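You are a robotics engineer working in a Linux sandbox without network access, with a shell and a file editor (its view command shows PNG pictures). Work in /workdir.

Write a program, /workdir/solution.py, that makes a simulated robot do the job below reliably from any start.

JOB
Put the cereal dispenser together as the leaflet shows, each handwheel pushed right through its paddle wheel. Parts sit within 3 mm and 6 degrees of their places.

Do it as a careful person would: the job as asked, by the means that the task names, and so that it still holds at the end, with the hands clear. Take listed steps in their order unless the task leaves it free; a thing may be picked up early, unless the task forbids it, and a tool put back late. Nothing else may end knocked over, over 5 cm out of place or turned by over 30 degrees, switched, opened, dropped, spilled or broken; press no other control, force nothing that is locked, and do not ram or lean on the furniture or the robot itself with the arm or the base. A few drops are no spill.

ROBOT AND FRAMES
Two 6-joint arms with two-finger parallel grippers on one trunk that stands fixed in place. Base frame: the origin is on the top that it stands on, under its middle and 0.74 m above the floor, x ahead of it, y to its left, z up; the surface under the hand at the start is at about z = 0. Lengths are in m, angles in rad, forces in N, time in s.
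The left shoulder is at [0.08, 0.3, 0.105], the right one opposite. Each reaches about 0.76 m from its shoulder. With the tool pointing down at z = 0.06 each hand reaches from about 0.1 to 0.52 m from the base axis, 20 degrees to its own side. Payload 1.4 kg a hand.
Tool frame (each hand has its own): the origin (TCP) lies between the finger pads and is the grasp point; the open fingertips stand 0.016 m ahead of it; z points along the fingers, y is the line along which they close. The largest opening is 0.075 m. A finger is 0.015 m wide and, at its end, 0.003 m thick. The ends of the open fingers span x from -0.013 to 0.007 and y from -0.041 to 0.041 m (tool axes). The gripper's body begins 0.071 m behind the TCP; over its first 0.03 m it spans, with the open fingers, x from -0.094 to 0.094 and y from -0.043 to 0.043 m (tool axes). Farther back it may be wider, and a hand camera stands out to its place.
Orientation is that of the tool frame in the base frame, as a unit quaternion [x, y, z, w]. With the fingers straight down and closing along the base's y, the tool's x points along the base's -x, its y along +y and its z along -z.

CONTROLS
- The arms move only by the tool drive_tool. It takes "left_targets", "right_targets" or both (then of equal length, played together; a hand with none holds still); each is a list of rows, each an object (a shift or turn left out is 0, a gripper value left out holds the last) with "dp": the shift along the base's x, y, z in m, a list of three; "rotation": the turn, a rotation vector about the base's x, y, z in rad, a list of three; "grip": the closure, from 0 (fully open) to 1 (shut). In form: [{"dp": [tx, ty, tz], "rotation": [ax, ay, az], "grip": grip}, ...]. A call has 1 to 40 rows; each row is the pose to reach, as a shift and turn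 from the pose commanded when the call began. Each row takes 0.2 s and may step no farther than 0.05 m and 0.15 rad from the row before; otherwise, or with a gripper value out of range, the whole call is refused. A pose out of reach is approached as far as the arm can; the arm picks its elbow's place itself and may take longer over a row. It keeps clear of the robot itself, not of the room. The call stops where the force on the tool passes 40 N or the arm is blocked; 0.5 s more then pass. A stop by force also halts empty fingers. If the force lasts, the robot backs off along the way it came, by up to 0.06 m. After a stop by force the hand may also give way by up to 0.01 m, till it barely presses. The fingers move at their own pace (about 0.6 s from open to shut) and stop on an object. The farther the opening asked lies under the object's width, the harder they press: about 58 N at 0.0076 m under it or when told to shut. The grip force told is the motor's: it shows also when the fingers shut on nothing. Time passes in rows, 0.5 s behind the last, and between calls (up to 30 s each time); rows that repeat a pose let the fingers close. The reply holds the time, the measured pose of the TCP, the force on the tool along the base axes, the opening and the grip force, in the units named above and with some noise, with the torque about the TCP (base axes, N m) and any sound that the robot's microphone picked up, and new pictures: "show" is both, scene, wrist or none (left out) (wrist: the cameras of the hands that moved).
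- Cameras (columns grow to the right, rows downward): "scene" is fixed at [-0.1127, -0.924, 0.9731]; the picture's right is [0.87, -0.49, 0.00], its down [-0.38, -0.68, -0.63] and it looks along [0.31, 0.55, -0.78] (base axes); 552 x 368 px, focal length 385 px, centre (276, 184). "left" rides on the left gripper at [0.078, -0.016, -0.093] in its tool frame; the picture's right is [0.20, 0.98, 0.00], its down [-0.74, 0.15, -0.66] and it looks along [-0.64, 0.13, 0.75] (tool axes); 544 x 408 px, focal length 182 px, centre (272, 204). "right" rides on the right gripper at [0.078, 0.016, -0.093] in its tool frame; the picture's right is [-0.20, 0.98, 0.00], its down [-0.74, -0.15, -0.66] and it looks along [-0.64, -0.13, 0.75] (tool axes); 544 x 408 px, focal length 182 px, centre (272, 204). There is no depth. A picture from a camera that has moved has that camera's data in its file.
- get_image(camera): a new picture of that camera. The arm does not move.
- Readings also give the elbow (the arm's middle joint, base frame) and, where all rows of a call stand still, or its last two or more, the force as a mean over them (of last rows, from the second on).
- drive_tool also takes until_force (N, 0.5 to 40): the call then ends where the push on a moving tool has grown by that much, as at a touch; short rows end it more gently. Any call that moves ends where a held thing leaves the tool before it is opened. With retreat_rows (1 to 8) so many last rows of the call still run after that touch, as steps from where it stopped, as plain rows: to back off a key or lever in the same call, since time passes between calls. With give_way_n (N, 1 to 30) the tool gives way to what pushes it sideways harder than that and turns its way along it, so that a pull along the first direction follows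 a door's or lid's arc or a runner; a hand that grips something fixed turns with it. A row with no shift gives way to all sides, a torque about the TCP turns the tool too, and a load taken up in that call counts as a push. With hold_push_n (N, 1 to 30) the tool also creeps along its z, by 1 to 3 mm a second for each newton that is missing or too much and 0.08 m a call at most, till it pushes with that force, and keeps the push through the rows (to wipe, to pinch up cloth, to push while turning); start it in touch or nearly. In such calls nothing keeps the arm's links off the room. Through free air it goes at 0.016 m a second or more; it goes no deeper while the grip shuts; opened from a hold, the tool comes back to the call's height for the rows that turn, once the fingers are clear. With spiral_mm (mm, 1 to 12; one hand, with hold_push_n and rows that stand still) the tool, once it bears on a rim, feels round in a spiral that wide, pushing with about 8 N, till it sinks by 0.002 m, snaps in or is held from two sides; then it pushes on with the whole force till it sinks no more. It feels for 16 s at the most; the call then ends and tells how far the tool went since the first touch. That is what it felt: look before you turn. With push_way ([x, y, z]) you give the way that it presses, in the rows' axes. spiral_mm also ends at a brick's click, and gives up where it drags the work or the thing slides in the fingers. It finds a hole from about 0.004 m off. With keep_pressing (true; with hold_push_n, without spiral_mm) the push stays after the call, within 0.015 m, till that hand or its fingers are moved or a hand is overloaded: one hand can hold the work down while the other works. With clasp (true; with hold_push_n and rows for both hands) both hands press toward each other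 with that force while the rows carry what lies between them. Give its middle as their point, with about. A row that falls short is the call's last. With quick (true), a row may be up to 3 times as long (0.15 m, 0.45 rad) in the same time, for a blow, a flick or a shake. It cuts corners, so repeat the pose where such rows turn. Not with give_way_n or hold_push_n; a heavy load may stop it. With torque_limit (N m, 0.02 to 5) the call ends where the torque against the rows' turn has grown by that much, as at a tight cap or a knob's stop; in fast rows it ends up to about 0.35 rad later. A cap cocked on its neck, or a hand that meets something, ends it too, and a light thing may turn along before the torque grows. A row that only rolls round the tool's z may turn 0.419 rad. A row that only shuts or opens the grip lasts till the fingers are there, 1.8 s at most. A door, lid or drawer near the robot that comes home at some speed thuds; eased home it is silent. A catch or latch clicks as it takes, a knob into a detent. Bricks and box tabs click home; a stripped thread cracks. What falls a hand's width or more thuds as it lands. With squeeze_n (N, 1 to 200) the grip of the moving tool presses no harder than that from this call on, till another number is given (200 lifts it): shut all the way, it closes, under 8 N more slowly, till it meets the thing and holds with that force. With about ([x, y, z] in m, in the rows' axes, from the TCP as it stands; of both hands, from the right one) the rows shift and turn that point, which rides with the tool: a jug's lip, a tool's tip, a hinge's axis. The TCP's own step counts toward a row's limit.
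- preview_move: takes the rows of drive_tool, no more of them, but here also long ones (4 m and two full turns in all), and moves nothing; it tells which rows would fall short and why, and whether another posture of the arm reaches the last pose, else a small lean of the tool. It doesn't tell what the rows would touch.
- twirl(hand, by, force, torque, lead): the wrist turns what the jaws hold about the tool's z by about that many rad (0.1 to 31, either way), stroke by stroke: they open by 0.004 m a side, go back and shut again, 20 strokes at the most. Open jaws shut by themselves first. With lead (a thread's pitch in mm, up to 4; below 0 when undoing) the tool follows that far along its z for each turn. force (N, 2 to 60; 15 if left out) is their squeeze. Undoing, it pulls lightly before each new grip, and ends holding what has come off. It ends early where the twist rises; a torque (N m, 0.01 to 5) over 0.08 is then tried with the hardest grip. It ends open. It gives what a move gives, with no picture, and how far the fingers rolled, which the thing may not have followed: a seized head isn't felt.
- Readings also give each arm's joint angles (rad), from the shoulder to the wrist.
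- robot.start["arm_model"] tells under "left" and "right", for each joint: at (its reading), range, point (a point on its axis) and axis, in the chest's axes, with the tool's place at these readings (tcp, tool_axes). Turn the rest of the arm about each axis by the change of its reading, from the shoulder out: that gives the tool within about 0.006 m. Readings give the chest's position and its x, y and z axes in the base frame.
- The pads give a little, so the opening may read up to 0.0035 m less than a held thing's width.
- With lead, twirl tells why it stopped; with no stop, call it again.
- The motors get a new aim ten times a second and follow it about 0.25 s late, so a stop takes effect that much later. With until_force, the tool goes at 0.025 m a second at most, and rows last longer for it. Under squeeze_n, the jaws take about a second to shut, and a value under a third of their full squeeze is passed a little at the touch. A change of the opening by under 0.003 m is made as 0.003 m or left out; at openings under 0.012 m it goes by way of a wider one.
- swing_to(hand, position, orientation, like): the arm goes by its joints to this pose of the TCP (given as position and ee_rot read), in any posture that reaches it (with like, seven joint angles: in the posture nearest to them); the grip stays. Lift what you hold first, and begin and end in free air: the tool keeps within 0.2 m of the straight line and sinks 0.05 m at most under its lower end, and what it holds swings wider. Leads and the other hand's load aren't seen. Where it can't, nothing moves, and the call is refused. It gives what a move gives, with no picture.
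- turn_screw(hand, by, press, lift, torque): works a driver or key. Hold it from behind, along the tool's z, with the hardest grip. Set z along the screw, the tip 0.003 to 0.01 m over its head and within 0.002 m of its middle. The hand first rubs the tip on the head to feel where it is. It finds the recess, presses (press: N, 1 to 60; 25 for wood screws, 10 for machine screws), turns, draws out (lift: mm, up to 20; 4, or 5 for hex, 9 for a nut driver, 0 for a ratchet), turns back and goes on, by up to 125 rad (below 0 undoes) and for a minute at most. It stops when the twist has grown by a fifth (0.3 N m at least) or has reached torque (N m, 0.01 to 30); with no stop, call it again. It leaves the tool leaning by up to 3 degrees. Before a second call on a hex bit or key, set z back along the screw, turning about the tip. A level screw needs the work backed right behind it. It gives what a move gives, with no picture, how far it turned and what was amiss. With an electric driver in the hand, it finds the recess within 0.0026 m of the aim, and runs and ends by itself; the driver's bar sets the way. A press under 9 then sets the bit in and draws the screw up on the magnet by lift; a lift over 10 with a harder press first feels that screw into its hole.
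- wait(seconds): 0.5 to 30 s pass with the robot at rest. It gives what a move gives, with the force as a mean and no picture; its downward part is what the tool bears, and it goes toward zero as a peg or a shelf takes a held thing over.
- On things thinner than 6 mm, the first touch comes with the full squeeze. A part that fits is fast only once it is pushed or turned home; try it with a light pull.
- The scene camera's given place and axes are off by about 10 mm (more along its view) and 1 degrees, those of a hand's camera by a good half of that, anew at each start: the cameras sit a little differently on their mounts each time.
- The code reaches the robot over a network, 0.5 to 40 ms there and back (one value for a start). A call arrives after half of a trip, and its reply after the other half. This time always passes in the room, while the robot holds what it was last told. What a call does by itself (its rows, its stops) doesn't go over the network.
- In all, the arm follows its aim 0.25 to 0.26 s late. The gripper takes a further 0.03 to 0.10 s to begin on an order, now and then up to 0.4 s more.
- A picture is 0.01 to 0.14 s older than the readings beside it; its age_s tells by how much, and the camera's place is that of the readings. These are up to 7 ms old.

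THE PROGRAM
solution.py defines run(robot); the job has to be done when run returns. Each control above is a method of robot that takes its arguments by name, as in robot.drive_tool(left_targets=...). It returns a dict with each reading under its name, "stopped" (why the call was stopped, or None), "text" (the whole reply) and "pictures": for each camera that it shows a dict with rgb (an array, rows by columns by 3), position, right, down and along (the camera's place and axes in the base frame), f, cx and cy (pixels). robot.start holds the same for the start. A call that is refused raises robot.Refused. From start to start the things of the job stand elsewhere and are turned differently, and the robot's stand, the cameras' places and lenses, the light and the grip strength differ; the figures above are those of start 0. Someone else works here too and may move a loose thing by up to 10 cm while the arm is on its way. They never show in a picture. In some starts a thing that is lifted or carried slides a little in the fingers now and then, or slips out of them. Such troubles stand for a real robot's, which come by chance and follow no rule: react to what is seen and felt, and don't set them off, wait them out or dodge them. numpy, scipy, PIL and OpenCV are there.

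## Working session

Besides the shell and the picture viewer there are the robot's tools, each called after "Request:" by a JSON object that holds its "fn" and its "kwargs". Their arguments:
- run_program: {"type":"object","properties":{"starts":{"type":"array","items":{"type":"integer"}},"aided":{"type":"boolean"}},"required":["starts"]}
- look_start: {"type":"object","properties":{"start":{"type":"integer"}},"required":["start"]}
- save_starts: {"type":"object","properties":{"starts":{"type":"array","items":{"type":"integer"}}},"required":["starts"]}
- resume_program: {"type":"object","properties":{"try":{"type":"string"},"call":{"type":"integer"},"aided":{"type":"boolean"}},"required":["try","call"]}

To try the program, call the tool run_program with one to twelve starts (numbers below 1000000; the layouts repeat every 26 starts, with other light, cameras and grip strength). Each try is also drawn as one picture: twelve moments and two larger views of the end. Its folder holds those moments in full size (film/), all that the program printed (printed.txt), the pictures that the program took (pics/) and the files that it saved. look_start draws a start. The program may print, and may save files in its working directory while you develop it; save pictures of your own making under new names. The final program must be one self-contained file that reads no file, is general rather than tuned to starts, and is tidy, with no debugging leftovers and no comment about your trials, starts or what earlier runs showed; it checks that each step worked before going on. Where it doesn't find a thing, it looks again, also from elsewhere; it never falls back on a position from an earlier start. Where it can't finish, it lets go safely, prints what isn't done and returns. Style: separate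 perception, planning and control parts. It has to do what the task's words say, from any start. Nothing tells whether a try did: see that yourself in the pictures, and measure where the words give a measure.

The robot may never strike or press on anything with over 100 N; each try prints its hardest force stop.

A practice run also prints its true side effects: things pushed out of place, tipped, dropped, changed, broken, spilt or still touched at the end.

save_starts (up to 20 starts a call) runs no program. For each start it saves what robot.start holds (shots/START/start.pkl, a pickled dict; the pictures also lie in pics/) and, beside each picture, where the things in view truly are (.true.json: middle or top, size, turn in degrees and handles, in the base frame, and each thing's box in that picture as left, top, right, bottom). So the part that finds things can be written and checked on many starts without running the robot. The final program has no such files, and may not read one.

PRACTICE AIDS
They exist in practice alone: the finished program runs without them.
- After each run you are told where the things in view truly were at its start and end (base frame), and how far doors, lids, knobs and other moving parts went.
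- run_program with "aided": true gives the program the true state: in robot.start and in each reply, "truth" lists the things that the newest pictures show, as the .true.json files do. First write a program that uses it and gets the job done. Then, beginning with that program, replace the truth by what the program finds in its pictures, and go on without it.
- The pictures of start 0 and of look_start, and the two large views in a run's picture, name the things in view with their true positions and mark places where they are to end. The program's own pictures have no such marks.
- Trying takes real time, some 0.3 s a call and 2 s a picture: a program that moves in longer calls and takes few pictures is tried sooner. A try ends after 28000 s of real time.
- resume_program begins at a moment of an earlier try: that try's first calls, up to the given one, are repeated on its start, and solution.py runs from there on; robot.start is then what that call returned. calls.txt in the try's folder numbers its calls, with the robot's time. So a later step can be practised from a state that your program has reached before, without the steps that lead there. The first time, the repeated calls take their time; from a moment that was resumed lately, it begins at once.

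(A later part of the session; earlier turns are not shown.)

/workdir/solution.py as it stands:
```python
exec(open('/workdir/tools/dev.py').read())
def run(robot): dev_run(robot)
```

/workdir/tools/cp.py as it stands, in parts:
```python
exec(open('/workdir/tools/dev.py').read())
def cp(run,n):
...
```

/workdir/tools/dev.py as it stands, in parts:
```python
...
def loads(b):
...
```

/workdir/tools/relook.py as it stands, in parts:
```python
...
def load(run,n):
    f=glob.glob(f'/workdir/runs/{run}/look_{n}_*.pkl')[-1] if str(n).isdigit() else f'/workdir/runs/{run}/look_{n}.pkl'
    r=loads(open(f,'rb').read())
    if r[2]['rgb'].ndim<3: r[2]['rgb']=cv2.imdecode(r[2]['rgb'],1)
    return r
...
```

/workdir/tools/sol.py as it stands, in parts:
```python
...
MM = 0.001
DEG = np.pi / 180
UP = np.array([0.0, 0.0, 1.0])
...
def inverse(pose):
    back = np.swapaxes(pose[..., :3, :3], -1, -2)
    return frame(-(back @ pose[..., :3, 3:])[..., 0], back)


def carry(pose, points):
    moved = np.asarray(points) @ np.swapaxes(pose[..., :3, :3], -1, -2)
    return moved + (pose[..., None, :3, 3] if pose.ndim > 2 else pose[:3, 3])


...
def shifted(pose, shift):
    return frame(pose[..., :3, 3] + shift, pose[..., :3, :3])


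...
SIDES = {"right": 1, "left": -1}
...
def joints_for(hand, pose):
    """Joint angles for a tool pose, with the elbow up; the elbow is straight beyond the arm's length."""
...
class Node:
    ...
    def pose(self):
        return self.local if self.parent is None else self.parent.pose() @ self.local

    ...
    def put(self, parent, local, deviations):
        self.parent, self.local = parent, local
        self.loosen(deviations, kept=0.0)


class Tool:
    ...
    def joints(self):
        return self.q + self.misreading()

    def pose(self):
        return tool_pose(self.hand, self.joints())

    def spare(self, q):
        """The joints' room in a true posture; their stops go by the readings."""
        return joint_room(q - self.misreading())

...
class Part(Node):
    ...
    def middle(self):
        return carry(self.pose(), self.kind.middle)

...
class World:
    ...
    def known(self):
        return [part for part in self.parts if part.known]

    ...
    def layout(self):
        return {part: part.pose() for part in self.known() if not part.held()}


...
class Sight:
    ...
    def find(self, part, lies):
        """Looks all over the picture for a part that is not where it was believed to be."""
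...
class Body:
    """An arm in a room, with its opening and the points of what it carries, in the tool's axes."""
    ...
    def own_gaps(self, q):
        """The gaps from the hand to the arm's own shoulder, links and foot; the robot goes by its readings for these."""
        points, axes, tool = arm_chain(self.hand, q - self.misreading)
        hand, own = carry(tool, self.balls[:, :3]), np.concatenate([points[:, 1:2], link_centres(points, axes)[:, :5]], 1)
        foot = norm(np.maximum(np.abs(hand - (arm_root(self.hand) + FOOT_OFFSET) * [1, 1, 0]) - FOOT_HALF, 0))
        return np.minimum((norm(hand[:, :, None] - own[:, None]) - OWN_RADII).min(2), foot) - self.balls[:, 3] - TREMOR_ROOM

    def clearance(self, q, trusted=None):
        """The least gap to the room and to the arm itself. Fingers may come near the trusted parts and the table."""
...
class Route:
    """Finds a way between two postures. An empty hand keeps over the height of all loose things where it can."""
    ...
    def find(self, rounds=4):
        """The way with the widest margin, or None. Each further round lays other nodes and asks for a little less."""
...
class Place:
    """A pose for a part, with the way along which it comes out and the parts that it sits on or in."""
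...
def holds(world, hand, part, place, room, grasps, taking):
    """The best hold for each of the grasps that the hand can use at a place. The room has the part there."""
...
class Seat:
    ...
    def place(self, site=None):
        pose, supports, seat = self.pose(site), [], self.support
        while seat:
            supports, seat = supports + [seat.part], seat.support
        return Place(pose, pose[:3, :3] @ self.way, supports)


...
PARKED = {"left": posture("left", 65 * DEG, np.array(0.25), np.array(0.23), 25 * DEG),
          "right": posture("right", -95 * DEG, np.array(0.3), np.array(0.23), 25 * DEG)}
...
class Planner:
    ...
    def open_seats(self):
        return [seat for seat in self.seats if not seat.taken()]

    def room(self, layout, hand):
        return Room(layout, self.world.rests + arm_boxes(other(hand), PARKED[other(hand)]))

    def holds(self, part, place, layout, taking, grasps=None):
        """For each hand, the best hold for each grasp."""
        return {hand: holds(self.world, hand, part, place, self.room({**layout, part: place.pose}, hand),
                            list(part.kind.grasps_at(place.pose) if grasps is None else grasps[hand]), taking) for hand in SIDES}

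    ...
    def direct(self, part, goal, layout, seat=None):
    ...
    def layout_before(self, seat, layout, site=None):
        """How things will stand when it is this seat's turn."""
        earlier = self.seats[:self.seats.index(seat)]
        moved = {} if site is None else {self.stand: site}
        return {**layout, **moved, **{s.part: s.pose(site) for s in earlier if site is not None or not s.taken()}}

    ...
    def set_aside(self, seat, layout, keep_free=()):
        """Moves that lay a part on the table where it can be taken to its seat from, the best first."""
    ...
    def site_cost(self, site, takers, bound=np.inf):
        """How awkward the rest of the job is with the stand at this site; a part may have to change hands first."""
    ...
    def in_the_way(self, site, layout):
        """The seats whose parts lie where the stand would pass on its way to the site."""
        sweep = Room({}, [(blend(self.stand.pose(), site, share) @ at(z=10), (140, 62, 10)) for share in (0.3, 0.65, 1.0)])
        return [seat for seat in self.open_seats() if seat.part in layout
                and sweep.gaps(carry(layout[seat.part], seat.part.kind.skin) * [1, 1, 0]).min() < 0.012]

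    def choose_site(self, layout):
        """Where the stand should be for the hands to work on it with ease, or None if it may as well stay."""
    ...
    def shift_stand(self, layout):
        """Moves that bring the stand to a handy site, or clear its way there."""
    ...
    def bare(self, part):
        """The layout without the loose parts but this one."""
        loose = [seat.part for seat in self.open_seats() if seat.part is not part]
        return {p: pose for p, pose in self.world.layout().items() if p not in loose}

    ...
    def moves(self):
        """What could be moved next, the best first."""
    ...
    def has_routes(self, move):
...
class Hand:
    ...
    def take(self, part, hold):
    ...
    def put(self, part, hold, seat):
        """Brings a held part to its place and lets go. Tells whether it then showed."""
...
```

```bash
cd /workdir; cat tools/mv.py | head -30; grep -l "force on the tool passed" runs/06[0-9]*/log.txt runs/07*/log.txt runs/08*/log.txt; python3 - <<'E'
import pickle,numpy as np
for run,ns in (('083_start380',range(160,173)),('083_start382',range(63,70))):
    f=open(f'/workdir/runs/{run}/moves.pkl','rb')
    while True:
        try: n,kw,r=pickle.load(f)
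        except EOFError: break
        if n in ns:
            rows=kw['right_targets'] if 'right_targets' in kw else kw['left_targets']
            print(n,len(rows),np.round(np.array(rows[-1]['dp'])*1000),r['right_position'],r['right_contact_force'],r['right_torque'],r['right_finger_gap'],np.round(np.degrees(r['right_joint angles'])),r['stopped'])
            if r['stopped']: print(r['text'][:900]); print(np.round(np.array([x['dp'] for x in rows])*1000).T)
E
```

```text
import sys,pickle,glob; sys.path.insert(0,'/workdir/tools')
from sol import *
np.set_printoptions(precision=1,suppress=True,linewidth=200)
f=open(glob.glob('/workdir/runs/%s*/moves.pkl'%sys.argv[1])[0],'rb')
while True:
    try: n,kw,r=pickle.load(f)
    except EOFError: break
    if int(sys.argv[2])<=n<=int(sys.argv[3]):
        h=list(kw)[0][:-8]; t=kw[h+'_targets']; print(n,len(t),np.array(t[-1]['dp'])*1000,'pos',np.array(r[h+'_position'])*1000,joints_read(r,h)/DEG,r[h+'_contact_force'],r[h+'_torque'])
runs/060_start317/log.txt
runs/069_start328/log.txt
runs/070_start337/log.txt
runs/071_start356/log.txt
runs/083_start380/log.txt
runs/083_start382/log.txt
160 37 [ 123.  726. -125.] [0.1578, 0.1183, 0.1146] [-1.6, -7.4, -3.4] [0.11, 0.0, 0.11] 0.0583 [72. 29.  0. 70. 69. 90. 58.] None
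162 20 [-23.  29. -66.] [0.1333, 0.1477, 0.0443] [-0.3, -1.8, -0.3] [0.06, -0.03, 0.03] 0.0583 [76. 45.  0. 60. 72. 89. 64.] None
164 26 [  0.   1. -20.] [0.1338, 0.1463, 0.0236] [-0.6, -0.9, 0.8] [0.11, -0.07, -0.02] 0.0583 [75. 46.  0. 63. 69. 89. 64.] stopped in row 11 (right hand): the force on the tool passed its limit at 40 N (the readings are from after the stop); the commanded pose is now the measured one
t: 368.2
left_position: [0.1633, 0.5271, 0.2384]
left_ee_rot: [-0.534, 0.814, 0.127, 0.19]
left_contact_force: [0.0, 0.4, -0.4]
left_torque: [-0.02, -0.02, 0.03]
left_finger_gap: 0.075
left_grip_force: 0.1
left_joint angles: [-1.136, -0.244, 0.0, 1.595, 1.33, 1.587, 0.021]
left_elbow: [0.0418, 0.26, 0.3613]
right_position: [0.1338, 0.1463, 0.0236]
right_ee_rot: [-0.102, 0.995, 0.018, 0.001]
right_contact_force: [-0.6, -0.9, 0.8]
right_torque: [0.11, -0.07, -0.02]
right_finger_gap: 0.0583
right_grip_force: 0.1
right_joint angles: [1.316, 0.808, 0.0, 1.096, 1.203, 1.56, 1.112]
right_elbow: [0.1129, -0.0961, 0.287]
right joints allow a turn about the tool's z of: [0.873, -3.316]
chest position: [0.0, -0.0003, 0.105]
chest axes: [[1.0, 0.0, 0.0], [0.0, 1.0, 0.0], [0.0, 0.0, 1.0]]
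stops so far: 1, the hardest at 40 N
stopped in row 11 (right hand): the force on the tool passed its limit at 40
[[ -3.   0.   3.   0.  -2.   0.   3.   0.  -3.   0.   3.   0.  -3.   0.
    3.   1.  -3.   0.   3.   1.  -2.   0.   3.  -2.   2.   0.]
 [ -5.   1.   6.   1.  -5.   1.   6.   1.  -6.   1.   7.   1.  -7.   1.
    7.   2.  -6.   1.   6.   2.  -4.   1.   6.  -3.   5.   1.]
 [-23.  -1.  21.  -6. -33. -11.  12. -16. -43. -19.   5. -23. -50. -21.
    8. -19. -46. -21.   4. -19. -42. -21.  -0. -38.  -4. -20.]]
165 1 [0. 0. 0.] [0.1338, 0.1463, 0.0236] [1.1, 0.1, 0.9] [0.09, 0.02, -0.03] 0.0583 [75. 46.  0. 63. 69. 89. 64.] None
166 1 [0. 0. 0.] [0.1338, 0.1463, 0.0236] [0.3, -0.8, 0.2] [0.03, 0.01, -0.03] 0.0583 [75. 46.  0. 63. 69. 89. 64.] None
167 16 [ 0.  3. 23.] [0.1341, 0.1454, 0.0412] [3.2, 8.6, 2.2] [-0.08, 0.01, 0.0] 0.0583 [75. 47.  0. 57. 75. 89. 64.] None
169 16 [ 0. -0. -0.] [0.1339, 0.147, 0.0415] [-1.9, -4.7, -1.1] [-0.01, -0.04, -0.02] 0.0583 [76. 46.  0. 59. 72. 90. 63.] None
171 18 [-0.  2.  4.] [0.1329, 0.1482, 0.0436] [-0.4, 1.4, -1.0] [-0.03, -0.03, -0.02] 0.0583 [76. 45.  0. 60. 72. 89. 64.] None
64 19 [ 12.  -9. -77.] [0.3074, -0.6366, 0.0444] [2.7, -4.0, 0.3] [0.03, 0.03, -0.01] 0.03 [-49.  40.   0.  69.  72.  89. -61.] None
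66 26 [  1.   0. -20.] [0.3122, -0.6373, 0.022] [0.3, 0.2, -0.1] [-0.01, 0.0, -0.01] 0.03 [-48.  41.   0.  72.  67.  90. -61.] stopped in row 19 (right hand): the force on the tool passed its limit at 40 N (the readings are from after the stop); the commanded pose is now the measured one
t: 145.7
left_position: [0.1635, 0.5202, 0.2301]
left_ee_rot: [-0.537, 0.819, 0.11, 0.17]
left_contact_force: [-0.1, 0.3, 0.5]
left_torque: [0.01, 0.03, 0.02]
left_finger_gap: 0.0302
left_grip_force: 0.1
left_joint angles: [-1.131, -0.232, 0.0, 1.609, 1.356, 1.58, 0.028]
left_elbow: [0.0431, 0.2628, 0.3617]
right_position: [0.3122, -0.6373, 0.022]
right_ee_rot: [-0.111, 0.994, 0.001, -0.002]
right_contact_force: [0.3, 0.2, -0.1]
right_torque: [-0.01, 0.0, -0.01]
right_finger_gap: 0.03
right_grip_force: 0.2
right_joint angles: [-0.836, 0.714, 0.0, 1.264, 1.166, 1.573, -1.058]
right_elbow: [0.1889, -0.4428, 0.3039]
right joints allow a turn about the tool's z of: [3.142, -0.873]
chest position: [0.0001, 0.0001, 0.1051]
chest axes: [[1.0, 0.0, 0.0], [0.0, 1.0, 0.0], [0.0, 0.0, 1.0]]
head pan, tilt: [-0.239, 1.025]
stops so far: 1, the hardest at 40 N
stopped in row 19 (right hand): the forc
[[ -1.   2.   3.   1.  -1.   1.   3.   1.  -2.   1.   4.   1.  -2.   1.
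    4.   2.  -2.   1.   4.   2.  -1.   1.   3.  -1.   3.   1.]
 [  4.   0.  -3.   1.   5.   1.  -3.   1.   5.   1.  -3.   1.   6.   1.
   -4.   0.   5.   1.  -3.   0.   4.   1.  -3.   4.  -2.   0.]
 [-13.   0.  15.  -6. -27. -11.   6. -15. -36. -19.  -1. -22. -41. -21.
    1. -19. -39. -21.  -2. -19. -36. -21.  -5. -33.  -8. -20.]]
67 1 [0. 0. 0.] [0.3122, -0.6374, 0.0221] [0.4, -1.3, 0.6] [0.01, -0.03, 0.0] 0.03 [-48.  41.   0.  72.  67.  90. -61.] None
68 1 [0. 0. 0.] [0.3122, -0.6374, 0.0221] [0.6, 1.1, -0.1] [0.01, 0.01, 0.04] 0.03 [-48.  41.   0.  72.  67.  90. -61.] None
69 17 [-3.  0. 25.] [0.3079, -0.6358, 0.046] [-1.5, 1.0, -0.5] [-0.01, 0.02, -0.01] 0.03 [-48.  40.   0.  69.  72.  90. -61.] None
```

```bash
cd /workdir; export OMP_NUM_THREADS=1 OPENBLAS_NUM_THREADS=1; cat tools/cp.py | head -20; cat > /tmp/t374.py <<'E'
exec(open('/workdir/tools/dev.py').read())
for cp in (273,291,305):
    job=loads(open(f'/workdir/runs/083_start374/cp_{cp}.pkl','rb').read()); P_=job.planner; W=job.world
    seat=P_.open_seats()[0]; lay=W.layout()
    for W.caution in (1.0,0.45):
        d=P_.direct(seat.part,seat.place(),lay,seat)
        print(cp,W.caution,'direct',[(m.take.hand,round(m.take.cost,1),round(m.put.cost,1),(joints_for(m.put.hand,m.put.tool)/DEG).round(),P_.has_routes(m)) for m in d[:4]])
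        puts=P_.holds(seat.part,seat.place(),lay,False)
        print('  puts',[(h,seat.part.kind.grasps.index(g),round(x.cost,1),(joints_for(h,x.tool)/DEG).round()) for h in puts for g,x in puts[h].items()])
E
python3 /tmp/t374.py
```

```text
exec(open('/workdir/tools/dev.py').read())
def cp(run,n):
    job=loads(open(min(glob.glob(f'/workdir/runs/{run}*/cp_{n}.pkl'),key=len),'rb').read()); return job,job.world,job.planner
273 1.0 direct [('right', np.float64(1.0), np.float64(3.0), array([-19., -32., 117.,  76.,  87.,  -9.]), False)]
  puts [('right', 3, np.float64(3.0), array([-19., -32., 117.,  76.,  87.,  -9.]))]
273 0.45 direct [('right', np.float64(0.8), np.float64(2.6), array([-22., -41., 123.,  70.,  84., -11.]), False), ('right', np.float64(1.0), np.float64(3.0), array([-19., -32., 117.,  76.,  87.,  -9.]), False), ('right', np.float64(3.2), np.float64(8.8), array([-18., -22., 111.,  81.,  89.,  -8.]), False)]
  puts [('right', 0, np.float64(2.6), array([-22., -41., 123.,  70.,  84., -11.])), ('right', 3, np.float64(3.0), array([-19., -32., 117.,  76.,  87.,  -9.])), ('right', 8, np.float64(8.8), array([-18., -22., 111.,  81.,  89.,  -8.]))]
291 1.0 direct [('right', np.float64(1.0), np.float64(3.0), array([-19., -32., 117.,  76.,  87.,  -9.]), False)]
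  puts [('right', 3, np.float64(3.0), array([-19., -32., 117.,  76.,  87.,  -9.]))]
291 0.45 direct [('right', np.float64(0.8), np.float64(2.6), array([-22., -42., 123.,  70.,  84., -11.]), False), ('right', np.float64(1.0), np.float64(3.0), array([-19., -32., 117.,  76.,  87.,  -9.]), False), ('right', np.float64(3.2), np.float64(8.8), array([-18., -22., 112.,  81.,  89.,  -8.]), False)]
  puts [('right', 0, np.float64(2.6), array([-22., -42., 123.,  70.,  84., -11.])), ('right', 3, np.float64(3.0), array([-19., -32., 117.,  76.,  87.,  -9.])), ('right', 8, np.float64(8.8), array([-18., -22., 112.,  81.,  89.,  -8.]))]
305 1.0 direct [('right', np.float64(1.0), np.float64(3.0), array([-19., -32., 117.,  76.,  87.,  -9.]), False)]
  puts [('right', 3, np.float64(3.0), array([-19., -32., 117.,  76.,  87.,  -9.]))]
305 0.45 direct [('right', np.float64(0.8), np.float64(2.6), array([-22., -41., 123.,  70.,  84., -11.]), False), ('right', np.float64(1.0), np.float64(3.0), array([-19., -32., 117.,  76.,  87.,  -9.]), False), ('right', np.float64(3.2), np.float64(8.8), array([-18., -22., 111.,  81.,  89.,  -8.]), False)]
  puts [('right', 0, np.float64(2.6), array([-22., -41., 123.,  70.,  84., -11.])), ('right', 3, np.float64(3.0), array([-19., -32., 117.,  76.,  87.,  -9.])), ('right', 8, np.float64(8.8), array([-18., -22., 111.,  81.,  89.,  -8.]))]
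```

```bash
cd /workdir; cat src/j_room.py; cat src/c_arm.py
```

```text
# ======================================================================================
# Planning: keeping clear of the room
# ======================================================================================

FIXTURES = [(at(0, 0, 55), (48, 48, 55)), (at(-45, 0, 250), (45, 30, 150)),
            (at(60, 300, 10), (36, 100, 10)), (at(60, -300, 10), (36, 100, 10)),
            (at(470, 100, 0, rot_y(25 * DEG)) @ at(50, 0, 150), (50, 350, 150))]
FAR_ENOUGH, FINGER_TRUST, TREMOR_ROOM, OVERHEAD = 0.06, 6 * MM, 3 * MM, 0.165
FOOT_OFFSET, FOOT_HALF = np.array([0.007, 0, 0]), np.array([0.029, 0.109, 0.062])
OWN_RADII = np.r_[0.047, LINK_RADII[:5] - 4 * MM]
LEVERS = np.array([0.5, 0.5, 0.4, 0.3, 0.25, 0.15])


class Room:
    """Boxes around the fixtures, the parts of a layout and the arm that rests."""

    def __init__(self, layout, extras):
        boxes = [(pose, np.array(half) * MM, None) for pose, half in FIXTURES + extras]
        boxes += [(pose @ frame(centre), half, part) for part, pose in layout.items() for centre, half in part.kind.shape.boxes]
        poses, self.halves, self.owners = (np.array(column) for column in zip(*boxes))
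        self.centres, self.axes = poses[:, :3, 3], poses[:, :3, :3]
        self.reach = (np.abs(self.axes) @ self.halves[..., None])[..., 0] + FAR_ENOUGH

    def gaps(self, points, trusted=()):
        """Each point's distance from the nearest box; the trusted parts count as a little farther off."""
        flat = points.reshape(-1, 3)
        near = np.all((self.centres + self.reach > flat.min(0)) & (self.centres - self.reach < flat.max(0)), 1)
        axes = self.axes[near].transpose(2, 0, 1)
        local = axes.astype(np.float32) @ flat.T.astype(np.float32) - np.sum(axes * self.centres[near], 2, np.float32)[..., None]
        outside = np.maximum(np.abs(local) - self.halves[near].T[..., None].astype(np.float32), 0)
        distances = np.sqrt(np.sum(outside * outside, 0))
        distances[[owner in trusted for owner in self.owners[near]]] += FINGER_TRUST
        return distances.min(0, initial=1.0).reshape(points.shape[:-1])

    def floor_gaps(self, points, below=0.14, cell=4 * MM):
        """Each point's distance, as seen from above, from the boxes that begin below that height."""
        free = np.ones(np.ceil((TABLE_HIGH - TABLE_LOW) / cell).astype(int)[::-1], np.uint8)
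        signs = np.stack(np.meshgrid(*3 * [(-1, 1)]), -1).reshape(-1, 3)
        for centre, axes, half in zip(self.centres, self.axes, self.halves):
            corners = centre + signs * half @ axes.T
            if corners[:, 2].min() < below:
                cv2.fillConvexPoly(free, cv2.convexHull(np.round((corners[:, :2] - TABLE_LOW) / cell).astype(np.int32)), 0)
        gaps = cv2.distanceTransform(np.pad(free[1:-1, 1:-1], 1), cv2.DIST_L2, 5) * cell
        cells = np.clip(np.round((points[..., :2] - TABLE_LOW) / cell).astype(int), 0, np.array(free.shape[::-1]) - 1)
        return gaps[cells[..., 1], cells[..., 0]]


class Body:
    """An arm in a room, with its opening and the points of what it carries, in the tool's axes."""

    def __init__(self, tool, room, opening, load=np.zeros((0, 3))):
        self.hand, self.spare, self.room, self.laden = tool.hand, tool.spare, room, len(load) > 0
        self.misreading = tool.misreading()
        self.balls = np.concatenate([gripper_balls(tool.hand, opening), np.c_[load, np.full(len(load), 2 * MM)]])

    def own_gaps(self, q):
        """The gaps from the hand to the arm's own shoulder, links and foot; the robot goes by its readings for these."""
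        points, axes, tool = arm_chain(self.hand, q - self.misreading)
        hand, own = carry(tool, self.balls[:, :3]), np.concatenate([points[:, 1:2], link_centres(points, axes)[:, :5]], 1)
        foot = norm(np.maximum(np.abs(hand - (arm_root(self.hand) + FOOT_OFFSET) * [1, 1, 0]) - FOOT_HALF, 0))
        return np.minimum((norm(hand[:, :, None] - own[:, None]) - OWN_RADII).min(2), foot) - self.balls[:, 3] - TREMOR_ROOM

    def clearance(self, q, trusted=None):
        """The least gap to the room and to the arm itself. Fingers may come near the trusted parts and the table."""
        points, axes, tool = arm_chain(self.hand, q)
        hand, radii = carry(tool, self.balls[:, :3]), self.balls[:, 3]
        fingers, rest = hand[:, :FINGER_COUNT], hand[:, FINGER_COUNT:]
        credit = 0.0 if trusted is None else FINGER_TRUST
        gaps = [np.minimum(self.room.gaps(fingers, trusted or ()), fingers[..., 2] + credit) - radii[:FINGER_COUNT],
                np.minimum(self.room.gaps(rest), rest[..., 2]) - radii[FINGER_COUNT:],
                self.room.gaps(link_centres(points, axes)) - LINK_RADII, self.own_gaps(q)]
        return np.minimum(np.concatenate(gaps, 1).min(1), FAR_ENOUGH)


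def posture(hand, azimuth, radius, height, pitch):
    """Joint angles that put the tool that far from the shoulder's axis and over the table, leaning outward."""
    pose = frame(arm_root(hand) * [1, 1, 0], rot_z(azimuth)) @ frame(np.stack([radius, 0 * radius, height], -1), rot_y(-pitch) @ FINGERS_DOWN)
    return joints_for(hand, pose)


def arm_boxes(hand, q):
    """Boxes, as (pose, half sizes in millimetres), around an arm; the robot wants much room at its links."""
    points, axes, tool = arm_chain(hand, q)
    boxes = [(frame(centre), 3 * [radius / MM + 45 - 15 * (k < 3)]) for k, (centre, radius) in enumerate(zip(link_centres(points, axes), LINK_RADII))]
    return boxes + [(frame(arm_root(hand) - 0.03 * UP), (48, 48, 78)), (tool @ at(6, 0, -115), (103, 50, 50)),
                    (tool @ at(-30, 0, -26), (45, 50, 42))]


def between(start, end, spacing):
    shares = np.linspace(0, 1, int(np.abs(end - start) @ LEVERS / spacing) + 2)
    return start + shares[:, None] * (end - start)


def dense(path, spacing):
    return np.concatenate([between(a, b, spacing)[:-1] for a, b in zip(path, path[1:])] + [path[-1:]])


class Route:
    """Finds a way between two postures. An empty hand keeps over the height of all loose things where it can."""

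    def __init__(self, body, start, goal):
        self.body, self.ends, self.climb = body, np.array([start, goal]), 0.0
        self.end_gaps, self.end_tools = body.clearance(self.ends), tool_pose(body.hand, self.ends)

    def lay_nodes(self, random):
        """Postures near each end, and travelling postures in between."""
        body, tools = self.body, self.end_tools
        nearby = [shifted(tool, height * way) for tool in tools for way in (UP, -tool[:3, 2])
                  for height in (0.015, 0.03, 0.05, 0.08, 0.11)]
        for tool in tools:
            sizes = random.uniform(0.1, 1, (130, 1))
            shifts = sizes * (0.13 * UP + 0.05 * random.normal(size=(130, 3)))
            twists = Rotation.from_rotvec(sizes * 0.25 * random.normal(size=(130, 3))).as_matrix()
            nearby += list(frame(tool[:3, 3] + shifts, twists @ tool[:3, :3]))
        radius, height, pitch = np.meshgrid(np.arange(0.13, 0.42, 0.07), np.arange(0.07, 0.45, 0.06), np.arange(0, 61, 20) * DEG)
        levels = posture(body.hand, 0.0, radius.ravel(), height.ravel(), pitch.ravel())
        nodes, groups = [joints_for(body.hand, np.array(nearby))], [-1 - np.arange(len(nearby))]
        for heading in self.ends[:, 0]:
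            for roll in self.ends[:, 5]:
                nodes.append(np.c_[np.full(len(levels), heading), levels[:, 1:5], np.full(len(levels), roll)])
                groups.append(np.arange(len(levels)))
        usable = body.spare(np.concatenate(nodes)) > 0.07
        self.nodes, self.groups = np.concatenate(nodes)[usable], np.concatenate(groups)[usable]

    def slack(self, q, margin):
        """The clearance beyond the margin, which shrinks toward the two ends."""
        travel = np.abs(q[:, None] - self.ends) @ LEVERS
        gaps = self.body.clearance(q) - np.minimum((self.end_gaps - 3 * MM + 0.06 * travel).min(1), margin)
        places, ends = tool_pose(self.body.hand, q)[:, :3, 3], self.end_tools[:, :3, 3]
        lowest = (ends[:, 2] - 0.05 + self.climb * norm(places[:, None, :2] - ends[:, :2])).min(1)
        return np.minimum(gaps, places[:, 2] - np.minimum(lowest, OVERHEAD))

    def is_straight(self, margin):
        return self.passable(*self.ends, margin)

    def passable(self, a, b, margin):
        q = between(a, b, 0.015)
        return all(len(part) == 0 or self.slack(part, margin).min() >= 0 for part in (q[2::4], q))

    def search(self, margin, patience=120):
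        clear = self.slack(self.nodes, margin) >= 0
        nodes, groups = np.concatenate([self.ends, self.nodes[clear]]), np.r_[-1000, -1001, self.groups[clear]]
        places = tool_pose(self.body.hand, nodes)[:, :3, 3]
        lengths = norm((nodes[:, None] - nodes) * LEVERS) + norm(places[:, None] - places)
        linked = (np.argsort(np.argsort(lengths, 1), 1) < 12) | (groups[:, None] == groups)
        lengths, checked = (lengths + 0.01) * (linked | linked.T), set()
        for _ in range(patience):
            before = dijkstra(csr_matrix(lengths), indices=1, return_predecessors=True)[1]
            if before[0] < 0:
                break
            path = [0]
            while path[-1] != 1:
                path.append(before[path[-1]])
            failed = [(a, b) for a, b in zip(path, path[1:])
                      if (a, b) not in checked and not self.passable(nodes[a], nodes[b], margin)]
            if not failed:
                return self.shortened(list(nodes[path]), margin)
            checked.update(zip(path, path[1:]))
            for a, b in failed:
                lengths[a, b] = lengths[b, a] = 0
        return None

    def shortened(self, path, margin):
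        for k in range(len(path) - 2):
            for skip in range(len(path) - 1, k + 1, -1):
                if self.passable(path[k], path[skip], margin):
                    del path[k + 1:skip]
                    break

    def find(self, rounds=4):
        """The way with the widest margin, or None. Each further round lays other nodes and asks for a little less."""
        random = np.random.default_rng(0)
        for least in np.linspace(0.006, 0.003, rounds):
            self.lay_nodes(random)
            for self.climb, margin in ((1.4, 0.028), (0.0, 0.028), (0.0, 0.018), (0.0, 0.01), (0.0, least))[self.body.laden:]:
                path = self.ends if self.is_straight(margin) else self.search(margin)
                if path is not None:
                    return path
        return None


# ======================================================================================
# The arms' geometry
# ======================================================================================

SIDES = {"right": 1, "left": -1}
LOWER = np.array([-2.583, -1.535, 0.035, -1.535, 0.035, -2.059])
UPPER = np.array([3.019, 2.059, 3.054, 1.535, 3.106, 2.059])
UPPER_ARM, FOREARM, WRIST_DROP = 0.264, np.array([0.245, 0.0, 0.06]), 0.074
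WRIST_TO_TOOL = np.array([-0.044, 0.0, -0.1662])
FINGERS_DOWN = np.diag([-1.0, 1.0, -1.0])
WIDEST = 0.075

FINGER_BALLS = np.array([  # x, distance outside the pad, z, radius
    (3.5, 1.5, 13.5, 2.5), (-3, 1.5, 13.5, 2.5), (-9, 2, 8, 3), (3, 2.5, 3, 3.5), (-16, 3, -2, 4),
    (1, 4.5, -12, 5.5), (-25, 4.5, -12, 5.5), (-2, 8, -29, 9), (-21, 8, -29, 9), (-40, 8, -31, 9),
    (-6, 12, -54, 13), (-32, 12, -54, 13), (-58, 12, -56, 13), (-82, 12, -67, 13)]) * MM
BODY_BALLS = np.array(  # x, y toward the camera's side, z, radius
    [(x, y, -84, 16) for x in (-8, -44, -80) for y in (-33, 0, 33)]
    + [(-44, 0, -115, 33), (-44, 0, -145, 33), (5, 5, -121, 11), (32, 9, -116, 11), (58, 13, -110, 11),
       (87, 17, -103, 22)]) * MM
LINK_RADII = np.array([38, 36, 36, 44, 36, 34, 34, 34, 38, 40, 36]) * MM
FINGER_COUNT = 2 * len(FINGER_BALLS)


def arm_root(hand):
    return np.array([0.06, -0.3 * SIDES[hand], 0.105])


def arm_chain(hand, q):
    """A point on each joint's axis, the axes, and the tool's pose."""
    s, q = SIDES[hand], np.moveaxis(q, -1, 0)
    turn = rot_z(s * q[0])
    shoulder = arm_root(hand) + 0.02 * turn[..., 0]
    elbow = shoulder + UPPER_ARM * (turn @ rot_y(q[1]))[..., 2]
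    wrist = elbow + turn @ rot_y(q[1] + q[2] - np.pi / 2) @ FOREARM
    pitched = turn @ rot_y(q[1] + q[2] + q[3] - np.pi)
    knuckle = wrist - WRIST_DROP * pitched[..., 2]
    rolled = pitched @ rot_x(-s * (q[4] - np.pi / 2)) @ rot_z(-s * q[5])
    points = np.stack([shoulder - 0.02 * turn[..., 0], shoulder, elbow, wrist, knuckle, knuckle], -2)
    axes = np.stack([s * turn[..., 2]] + 3 * [turn[..., 1]] + [-s * pitched[..., 0], -s * rolled[..., 2]], -2)
    return points, axes, frame(knuckle + rolled @ WRIST_TO_TOOL, rolled @ FINGERS_DOWN)


def tool_pose(hand, q):
    return arm_chain(hand, q)[2]


def jacobian(hand, q, pose):
    """The twist of a pose that rides on the tool, in its own axes, for a turn of each joint."""
    points, axes, _ = arm_chain(hand, q)
    return np.r_[(np.cross(axes, pose[:3, 3] - points) @ pose[:3, :3]).T, (axes @ pose[:3, :3]).T]


def joints_for(hand, pose):
    """Joint angles for a tool pose, with the elbow up; the elbow is straight beyond the arm's length."""
    s, rolled = SIDES[hand], pose[..., :3, :3] @ FINGERS_DOWN
    x, y, z = np.moveaxis(pose[..., :3, 3] - rolled @ WRIST_TO_TOOL - arm_root(hand), -1, 0)
    heading = np.arctan2(y, x)
    local = rot_z(-heading) @ rolled
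    lean = np.arcsin(np.clip(-local[..., 1, 2], -1, 1))
    pitch, roll = np.arctan2(local[..., 0, 2], local[..., 2, 2]), np.arctan2(local[..., 1, 0], local[..., 1, 1])
    out, up = np.hypot(x, y) - 0.02 + WRIST_DROP * np.sin(pitch), z + WRIST_DROP * np.cos(pitch)
    forearm = norm(FOREARM)
    cosine = np.clip((out ** 2 + up ** 2 - UPPER_ARM ** 2 - forearm ** 2) / (2 * UPPER_ARM * forearm), -1, 1)
    bend = np.arccos(cosine)
    shoulder = np.arctan2(out, up) - np.arctan2(forearm * np.sin(bend), UPPER_ARM + forearm * cosine)
    elbow = bend + np.arctan2(FOREARM[2], FOREARM[0])
    return np.stack([s * heading, shoulder, elbow, pitch + np.pi - shoulder - elbow, np.pi / 2 - s * lean, -s * roll], -1)


def joint_room(q):
    """How far the joints are from their stops, the elbow from being straight and the wrist from locking."""
    stops = np.minimum(q - LOWER, UPPER - q).min(-1)
    forearm = q[..., 1] + q[..., 2]
    knuckle = (0.02 + UPPER_ARM * np.sin(q[..., 1]) + FOREARM[0] * np.sin(forearm) - FOREARM[2] * np.cos(forearm)
               + WRIST_DROP * np.sin(forearm + q[..., 3]))
    return np.min([stops, (q[..., 2] - 0.72) / 2, (1.2 - np.abs(q[..., 4] - np.pi / 2)) / 2, 3.5 * (knuckle - 0.04)], 0)


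def gripper_balls(hand, opening):
    """Balls (x, y, z, radius) that fill the fingers, then the gripper's body and camera."""
    finger = FINGER_BALLS + [0, opening / 2, 0, 0]
    return np.concatenate([finger, finger * [1, -1, 1, 1], BODY_BALLS * [1, SIDES[hand], 1, 1]])


def link_centres(points, axes):
    """Centres of the balls that fill the upper arm, the forearm and the wrist."""
    shoulder, elbow, wrist, knuckle = (points[..., k, :] for k in (1, 2, 3, 4))
    across = unit(np.cross(wrist - elbow, axes[..., 2, :]))
    crook = elbow + 0.23 * (wrist - elbow) + 0.055 * across
    ahead = np.cross(axes[..., 3, :], unit(wrist - knuckle))
    centres = [shoulder + share * (elbow - shoulder) for share in (0.3, 0.53, 0.76, 1.0)]
    centres += [crook + share * (wrist - crook) for share in (0.0, 0.25, 0.5, 0.75, 1.0)]
    return np.stack(centres + [knuckle, knuckle + 0.06 * ahead], -2)


def arm_balls(hand, q, opening):
    points, axes, tool = arm_chain(hand, q)
    gripper = gripper_balls(hand, opening)
    centres = np.concatenate([carry(tool, gripper[:, :3]), link_centres(points, axes)], -2)
    return centres, np.r_[gripper[:, 3], LINK_RADII]
```

```bash
cd /workdir; export OMP_NUM_THREADS=1 OPENBLAS_NUM_THREADS=1; cat > /tmp/t374.py <<'E'
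exec(open('/workdir/tools/dev.py').read())
job=loads(open(f'/workdir/runs/083_start374/cp_273.pkl','rb').read()); P_=job.planner; W=job.world
seat=P_.open_seats()[0]; lay=W.layout(); part=seat.part
print([(p.name,(p.middle()/MM).round()) for p in W.known()])
W.caution=0.45
for move in P_.direct(seat.part,seat.place(),lay,seat):
    tool=W.tools['right']; joints=lambda hold,shift: joints_for('right',shifted(hold.tool,shift))
    laden=Body(tool,P_.room({p:pose for p,pose in lay.items() if p is not part},'right'),move.take.grasp.width,carry(inverse(move.take.tool)@move.take.place.pose,part.kind.skin))
    empty=Body(tool,P_.room(lay,'right'),move.take.grasp.opening)
    goal=joints(move.put,move.put.place.way)
    r=Route(laden,joints(move.take,move.take.place.way),goal)
    print('goal',(goal/DEG).round(),'gaps',r.end_gaps/MM,'own',laden.own_gaps(goal[None]).min()/MM,'spare',laden.spare(goal),[r.find(rounds=k) is not None for k in (1,2,4)], Route(empty,PARKED['right'],joints(move.take,move.take.back)).find(rounds=1) is not None)
    for dz in (0,0.02,0.05,0.08,0.12):
        q=joints(move.put,move.put.place.way+dz*UP); print('   up',dz,(q/DEG).round(),(laden.clearance(q[None])/MM).round(1),(laden.own_gaps(q[None]).min()/MM).round(1),laden.spare(q).round(2))
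job=loads(open(f'/workdir/runs/083_start374/cp_17.pkl','rb').read()); P_=job.planner; W=job.world
print(P_.site,P_.reviewed)
lay=W.layout(); here=P_.stand.pose(); W.caution=1.0
takers = {seat: [hand for hand, found in P_.holds(seat.part, Place(seat.part.pose()), {}, True).items() if found] for seat in P_.open_seats()}
print('here',P_.site_cost(here,takers))
for seat in P_.open_seats():
    found=P_.holds(seat.part, seat.place(here), P_.layout_before(seat, {}, here), False)
    print(seat.part.name,sorted((round(h.cost,1),hand) for hand in SIDES for h in found[hand].values())[:2])
b=P_.choose_site(lay); print(b, None if b is None else P_.site_cost(b,takers))
E
python3 /tmp/t374.py; head -30 runs/083_start374/log.txt | cut -c1-200
```

```text
[('stand', array([ 267., -300.,   67.])), ('tray', array([ 267., -301.,   26.])), ('bridge', array([ 268., -300.,  116.])), ('chute', array([ 258., -359.,  140.])), ('paddle wheel', array([ 258., -358.,  158.])), ('hopper', array([ 334., -520.,   64.])), ('orange handwheel', array([ 269., -238.,  157.])), ('orange lid', array([338.,  36.,  16.])), ('chute', array([ 279., -240.,  139.])), ('paddle wheel', array([ 279., -240.,  157.])), ('hopper', array([322., -85.,  65.])), ('green handwheel', array([ 201., -666.,   18.])), ('green lid', array([ 345., -645.,   15.]))]
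goal [-40. -54. 124.  84.  75. -27.] gaps [16.74  6.8 ] own 11.331569565889234 spare 0.03701918045566627 [False, False, False] True
   up 0 [-40. -54. 124.  84.  75. -27.] [6.8] 11.3 0.04
   up 0.02 [-40. -51. 118.  87.  75. -27.] [7.] 26.0 0.04
   up 0.05 [-40. -47. 109.  92.  75. -27.] [27.9] 35.0 -0.0
   up 0.08 [-40. -43. 100.  96.  75. -27.] [46.9] 46.9 -0.09
   up 0.12 [-40. -36.  86. 104.  75. -27.] [47.] 47.0 -0.21
goal [-28. -46. 121.  86.  84. -18.] gaps [16.74  6.8 ] own 16.332578450844096 spare 0.09179574889615605 [False, False, False] True
   up 0 [-28. -46. 121.  86.  84. -18.] [6.8] 16.3 0.09
   up 0.02 [-28. -43. 115.  90.  84. -18.] [7.] 21.1 0.03
   up 0.05 [-28. -40. 106.  95.  84. -18.] [27.9] 32.8 -0.06
   up 0.08 [-28. -35.  97. 100.  84. -18.] [36.7] 36.7 -0.15
   up 0.12 [-28. -29.  82. 108.  84. -18.] [30.1] 30.1 -0.29
goal [-23. -37. 118.  89.  88. -13.] gaps [16.74  6.8 ] own 13.522807576182664 spare 0.03600874771584506 [False, False, False] True
   up 0 [-23. -37. 118.  89.  88. -13.] [6.8] 13.5 0.04
   up 0.02 [-23. -35. 112.  93.  88. -13.] [7.] 20.3 -0.03
   up 0.05 [-23. -32. 103.  99.  88. -13.] [27.9] 30.2 -0.13
   up 0.08 [-23. -28.  94. 105.  88. -13.] [29.6] 29.6 -0.23
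   up 0.12 [-23. -22.  79. 113.  88. -13.] [13.7] 13.7 -0.38
None None
here 20.499467098792707
tray [(np.float64(0.1), 'right'), (np.float64(0.1), 'right')]
bridge [(np.float64(0.8), 'right'), (np.float64(0.9), 'right')]
chute [(np.float64(0.2), 'right'), (np.float64(0.5), 'right')]
chute [(np.float64(0.2), 'right'), (np.float64(0.4), 'right')]
paddle wheel [(np.float64(0.8), 'right'), (np.float64(1.0), 'right')]
paddle wheel [(np.float64(0.8), 'right'), (np.float64(0.9), 'right')]
orange handwheel [(np.float64(0.4), 'left'), (np.float64(0.4), 'left')]
green handwheel [(np.float64(2.8), 'right')]
hopper [(np.float64(0.7), 'right'), (np.float64(1.0), 'right')]
hopper [(np.float64(0.8), 'right'), (np.float64(1.3), 'right')]
orange lid [(np.float64(0.6), 'right'), (np.float64(0.7), 'right')]
green lid [(np.float64(0.7), 'right'), (np.float64(0.7), 'right')]
[[-0.14  0.99  0.    0.31]
 [-0.99 -0.14  0.   -0.3 ]
 [ 0.    0.    1.    0.  ]
 [ 0.    0.    0.    1.  ]] 7.9898082635388805
  0     0  look scene  +st 0.55/226 +tr 0.75/99 +br 0.72/150 +ch 0.66/75 +pawh 0.50/69 +orha 0.66/24 +orli 0.42/64 +ch 0.57/57 +pawh 0.46/57 +grha 0.71/30 +grli 0.70/86
  0     0  look left  +ho 0.38/396
  0     0  look right  !grli 0.02/209
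  4     9  look left  +ho 0.56/171 !grli 0.00/0
  6    13  look left 
  9    20  look right  !ho 0.28/120
 11    22  look right  !grli 0.00/0
 13    25  look right  !grli 0.28/96 +ho 0.39/130
 15    29  look right  +grli 0.57/65
 17    32  look scene 
 17    32 CHECKPOINT 
 17    32 MOVE bridge left 7.0 [0.16 0.14] [ 30.  10. 121.  57.  86.  21.] [ 40.  -2. 133.  53.  82.  50.] plan 7s
 19    44  look left  br 0.57/400
 21    47  look left  br 0.56/555
 22    51   glide err [0.1 0.5 1. ] [-0.1 -0.1  0.1] F [-0.2, -1.1, 0.4]
 23    52   grip 0 -> 35.4
 24    55   glide err [ 1.3 -1.4 -5.4] [-0.  -0.1 -0.1] F [-0.2, 0.1, -2.4]
 25    55  look left  br 0.57/460
 27    58  look scene 
 28    58  look left  br 0.66/460
 30    63  look left  br 0.56/460
 31    66   glide err [ 0.  -0.7  1.7] [-0.1 -0.3 -0.1] F [0.8, -0.1, 0.6]
 33    68   grip 49 -> 49.3
 34    70   glide err [ 0.9 -1.8 -1.4] [-0.6 -0.3  0. ] F [-0.3, 0.3, -1.1]
 35    70  look left  br 0.54/531
 35    70   DONE bridge  T [-413.  -179.8    6. ] yaw 109 tilt 0 z [0.0, 0.012] bel [-2.  1. -0.] st [0.281, -0.296]
 35    70 CHECKPOINT 
 35    70 MOVE hopper left 4.0 [0.38 0.18] [11. 25. 73. 62. 93. 11.] [ 16.   1. 103.  59. 102.  37.] plan 0s
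 37    75  look left  ho 0.43/205
 37    75 TROUBLE the hopper has moved T [-221.3   16.6   65. ] yaw 12 tilt 0 z [0.0, 0.13] bel [-271.  145.    2.] st [0.281, -0.296]
```

```bash
cd /workdir; export OMP_NUM_THREADS=1 OPENBLAS_NUM_THREADS=1; sed -n 30,40p runs/083_start374/log.txt | cut -c1-200; ls runs/083_start374/cp_*|head -20 | tr '\n' ' '; cat > /tmp/t374.py <<'E'
exec(open('/workdir/tools/dev.py').read())
for c in sorted(int(f.split('_')[-1][:-4]) for f in glob.glob('/workdir/runs/083_start374/cp_*'))[1:3]:
    job=loads(open(f'/workdir/runs/083_start374/cp_{c}.pkl','rb').read()); P_=job.planner; W=job.world; W.caution=1.0
    print(c,[(p.name,(p.middle()/MM).round(),p.known) for p in W.parts], P_.site is not None and P_.site[:2,3])
    lay=W.layout(); site=P_.site
    print('blockers',[s.part.name for s in P_.in_the_way(site,lay)])
    for s in P_.in_the_way(site,lay):
        print(s.part.middle(),[(m.take.hand,round(m.cost,1),P_.has_routes(m)) for m in P_.set_aside(s,lay)[:5]], [(h,len(v)) for h,v in P_.holds(s.part,Place(s.part.pose()),lay,True).items()])
    sl=Place(site,0*UP)
    print('direct',[(m.take.hand,round(m.cost,1),P_.has_routes(m)) for m in P_.direct(P_.stand,sl,lay)[:6]])
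    print('bare',[(m.take.hand,round(m.cost,1)) for m in P_.direct(P_.stand,sl,P_.bare(P_.stand))[:6]])
    print([(m.part.name,m.take.hand,round(m.cost,1),P_.has_routes(m)) for m in P_.shift_stand(lay)])
E
python3 /tmp/t374.py
```

```text
 37    75 TROUBLE the hopper has moved T [-221.3   16.6   65. ] yaw 12 tilt 0 z [0.0, 0.13] bel [-271.  145.    2.] st [0.281, -0.296]
 38    75  look scene 
 38    75 CHECKPOINT 
 38    75 MOVE tray right 0.5 seat [-80.  42.  68.  68.  90.  99.] [  8.   0. 123.  56.  90. -73.] plan 5s
 41    88  look right  tr 0.64/231
 43    92  look right  tr 0.60/186
 44    95   glide err [-0.3 -1.6  1.4] [-0.3  0.2 -0.2] F [1.1, -2.4, 0.3]
 45    95  look right  tr 0.60/181
 46    99   glide err [-0.9  1.5  0.2] [ 0.2  0.2 -0. ] F [-0.2, -2.3, 0.3]
 47   102   glide err [-0.4 -0.9  0.6] [-0.2  0.1 -0. ] F [-0.2, 3.7, -0.7]
 48   103   grip 0 -> 2.2
runs/083_start374/cp_118.pkl runs/083_start374/cp_145.pkl runs/083_start374/cp_17.pkl runs/083_start374/cp_171.pkl runs/083_start374/cp_186.pkl runs/083_start374/cp_210.pkl runs/083_start374/cp_235.pkl runs/083_start374/cp_273.pkl runs/083_start374/cp_291.pkl runs/083_start374/cp_305.pkl runs/083_start374/cp_319.pkl runs/083_start374/cp_333.pkl runs/083_start374/cp_334.pkl runs/083_start374/cp_341.pkl runs/083_start374/cp_348.pkl runs/083_start374/cp_35.pkl runs/083_start374/cp_38.pkl runs/083_start374/cp_89.pkl 35 [('stand', array([ 269., -299.,   67.]), True), ('tray', array([ 186., -781.,   10.]), True), ('bridge', array([160., 139.,   6.]), True), ('chute', array([ 100., -476.,   33.]), True), ('paddle wheel', array([ 143., -581.,   19.]), True), ('hopper', array([472., 173.,  65.]), True), ('orange handwheel', array([210.,  61.,  17.]), True), ('orange lid', array([339.,  38.,  16.]), True), ('chute',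 array([195., -95.,  33.]), True), ('paddle wheel', array([165., -15.,  19.]), True), ('hopper', array([324., -83.,  65.]), True), ('green handwheel', array([ 206., -665.,   17.]), True), ('green lid', array([ 349., -643.,   16.]), True)] [ 0.31 -0.3 ]
blockers ['hopper']
[0.47 0.17 0.06] [('left', np.float64(4.0), True), ('left', np.float64(4.0), True), ('left', np.float64(4.1), True), ('left', np.float64(4.1), True), ('left', np.float64(4.1), True)] [('right', 0), ('left', 9)]
direct [('right', np.float64(0.1), True), ('right', np.float64(0.2), True), ('right', np.float64(0.5), True), ('right', np.float64(1.2), True), ('right', np.float64(2.2), True), ('right', np.float64(3.4), True)]
bare [('right', np.float64(0.1)), ('right', np.float64(0.2)), ('right', np.float64(0.2)), ('right', np.float64(0.3)), ('right', np.float64(0.5)), ('right', np.float64(0.6))]
[('hopper', 'left', np.float64(4.0), True), ('hopper', 'left', np.float64(4.0), True), ('hopper', 'left', np.float64(4.1), True)]
38 [('stand', array([ 269., -299.,   67.]), True), ('tray', array([ 186., -781.,   10.]), True), ('bridge', array([160., 139.,   6.]), True), ('chute', array([ 100., -476.,   33.]), True), ('paddle wheel', array([ 143., -581.,   19.]), True), ('hopper', array([510., 160.,  65.]), True), ('orange handwheel', array([209.,  61.,  17.]), True), ('orange lid', array([339.,  38.,  16.]), True), ('chute', array([195., -95.,  33.]), True), ('paddle wheel', array([165., -15.,  19.]), True), ('hopper', array([324., -83.,  65.]), True), ('green handwheel', array([ 206., -665.,   17.]), True), ('green lid', array([ 349., -643.,   16.]), True)] [ 0.31 -0.3 ]
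blockers ['hopper']
[0.51 0.16 0.07] [('left', np.float64(4.8), False), ('left', np.float64(5.1), False), ('left', np.float64(5.2), False), ('left', np.float64(5.4), False), ('left', np.float64(5.9), False)] [('right', 0), ('left', 6)]
direct [('right', np.float64(0.1), True), ('right', np.float64(0.2), True), ('right', np.float64(0.5), True), ('right', np.float64(1.2), True), ('right', np.float64(2.2), True), ('right', np.float64(3.4), True)]
bare [('right', np.float64(0.1)), ('right', np.float64(0.2)), ('right', np.float64(0.2)), ('right', np.float64(0.3)), ('right', np.float64(0.5)), ('right', np.float64(0.6))]
[('hopper', 'left', np.float64(4.8), False), ('hopper', 'left', np.float64(5.1), False), ('hopper', 'left', np.float64(5.2), False)]
```

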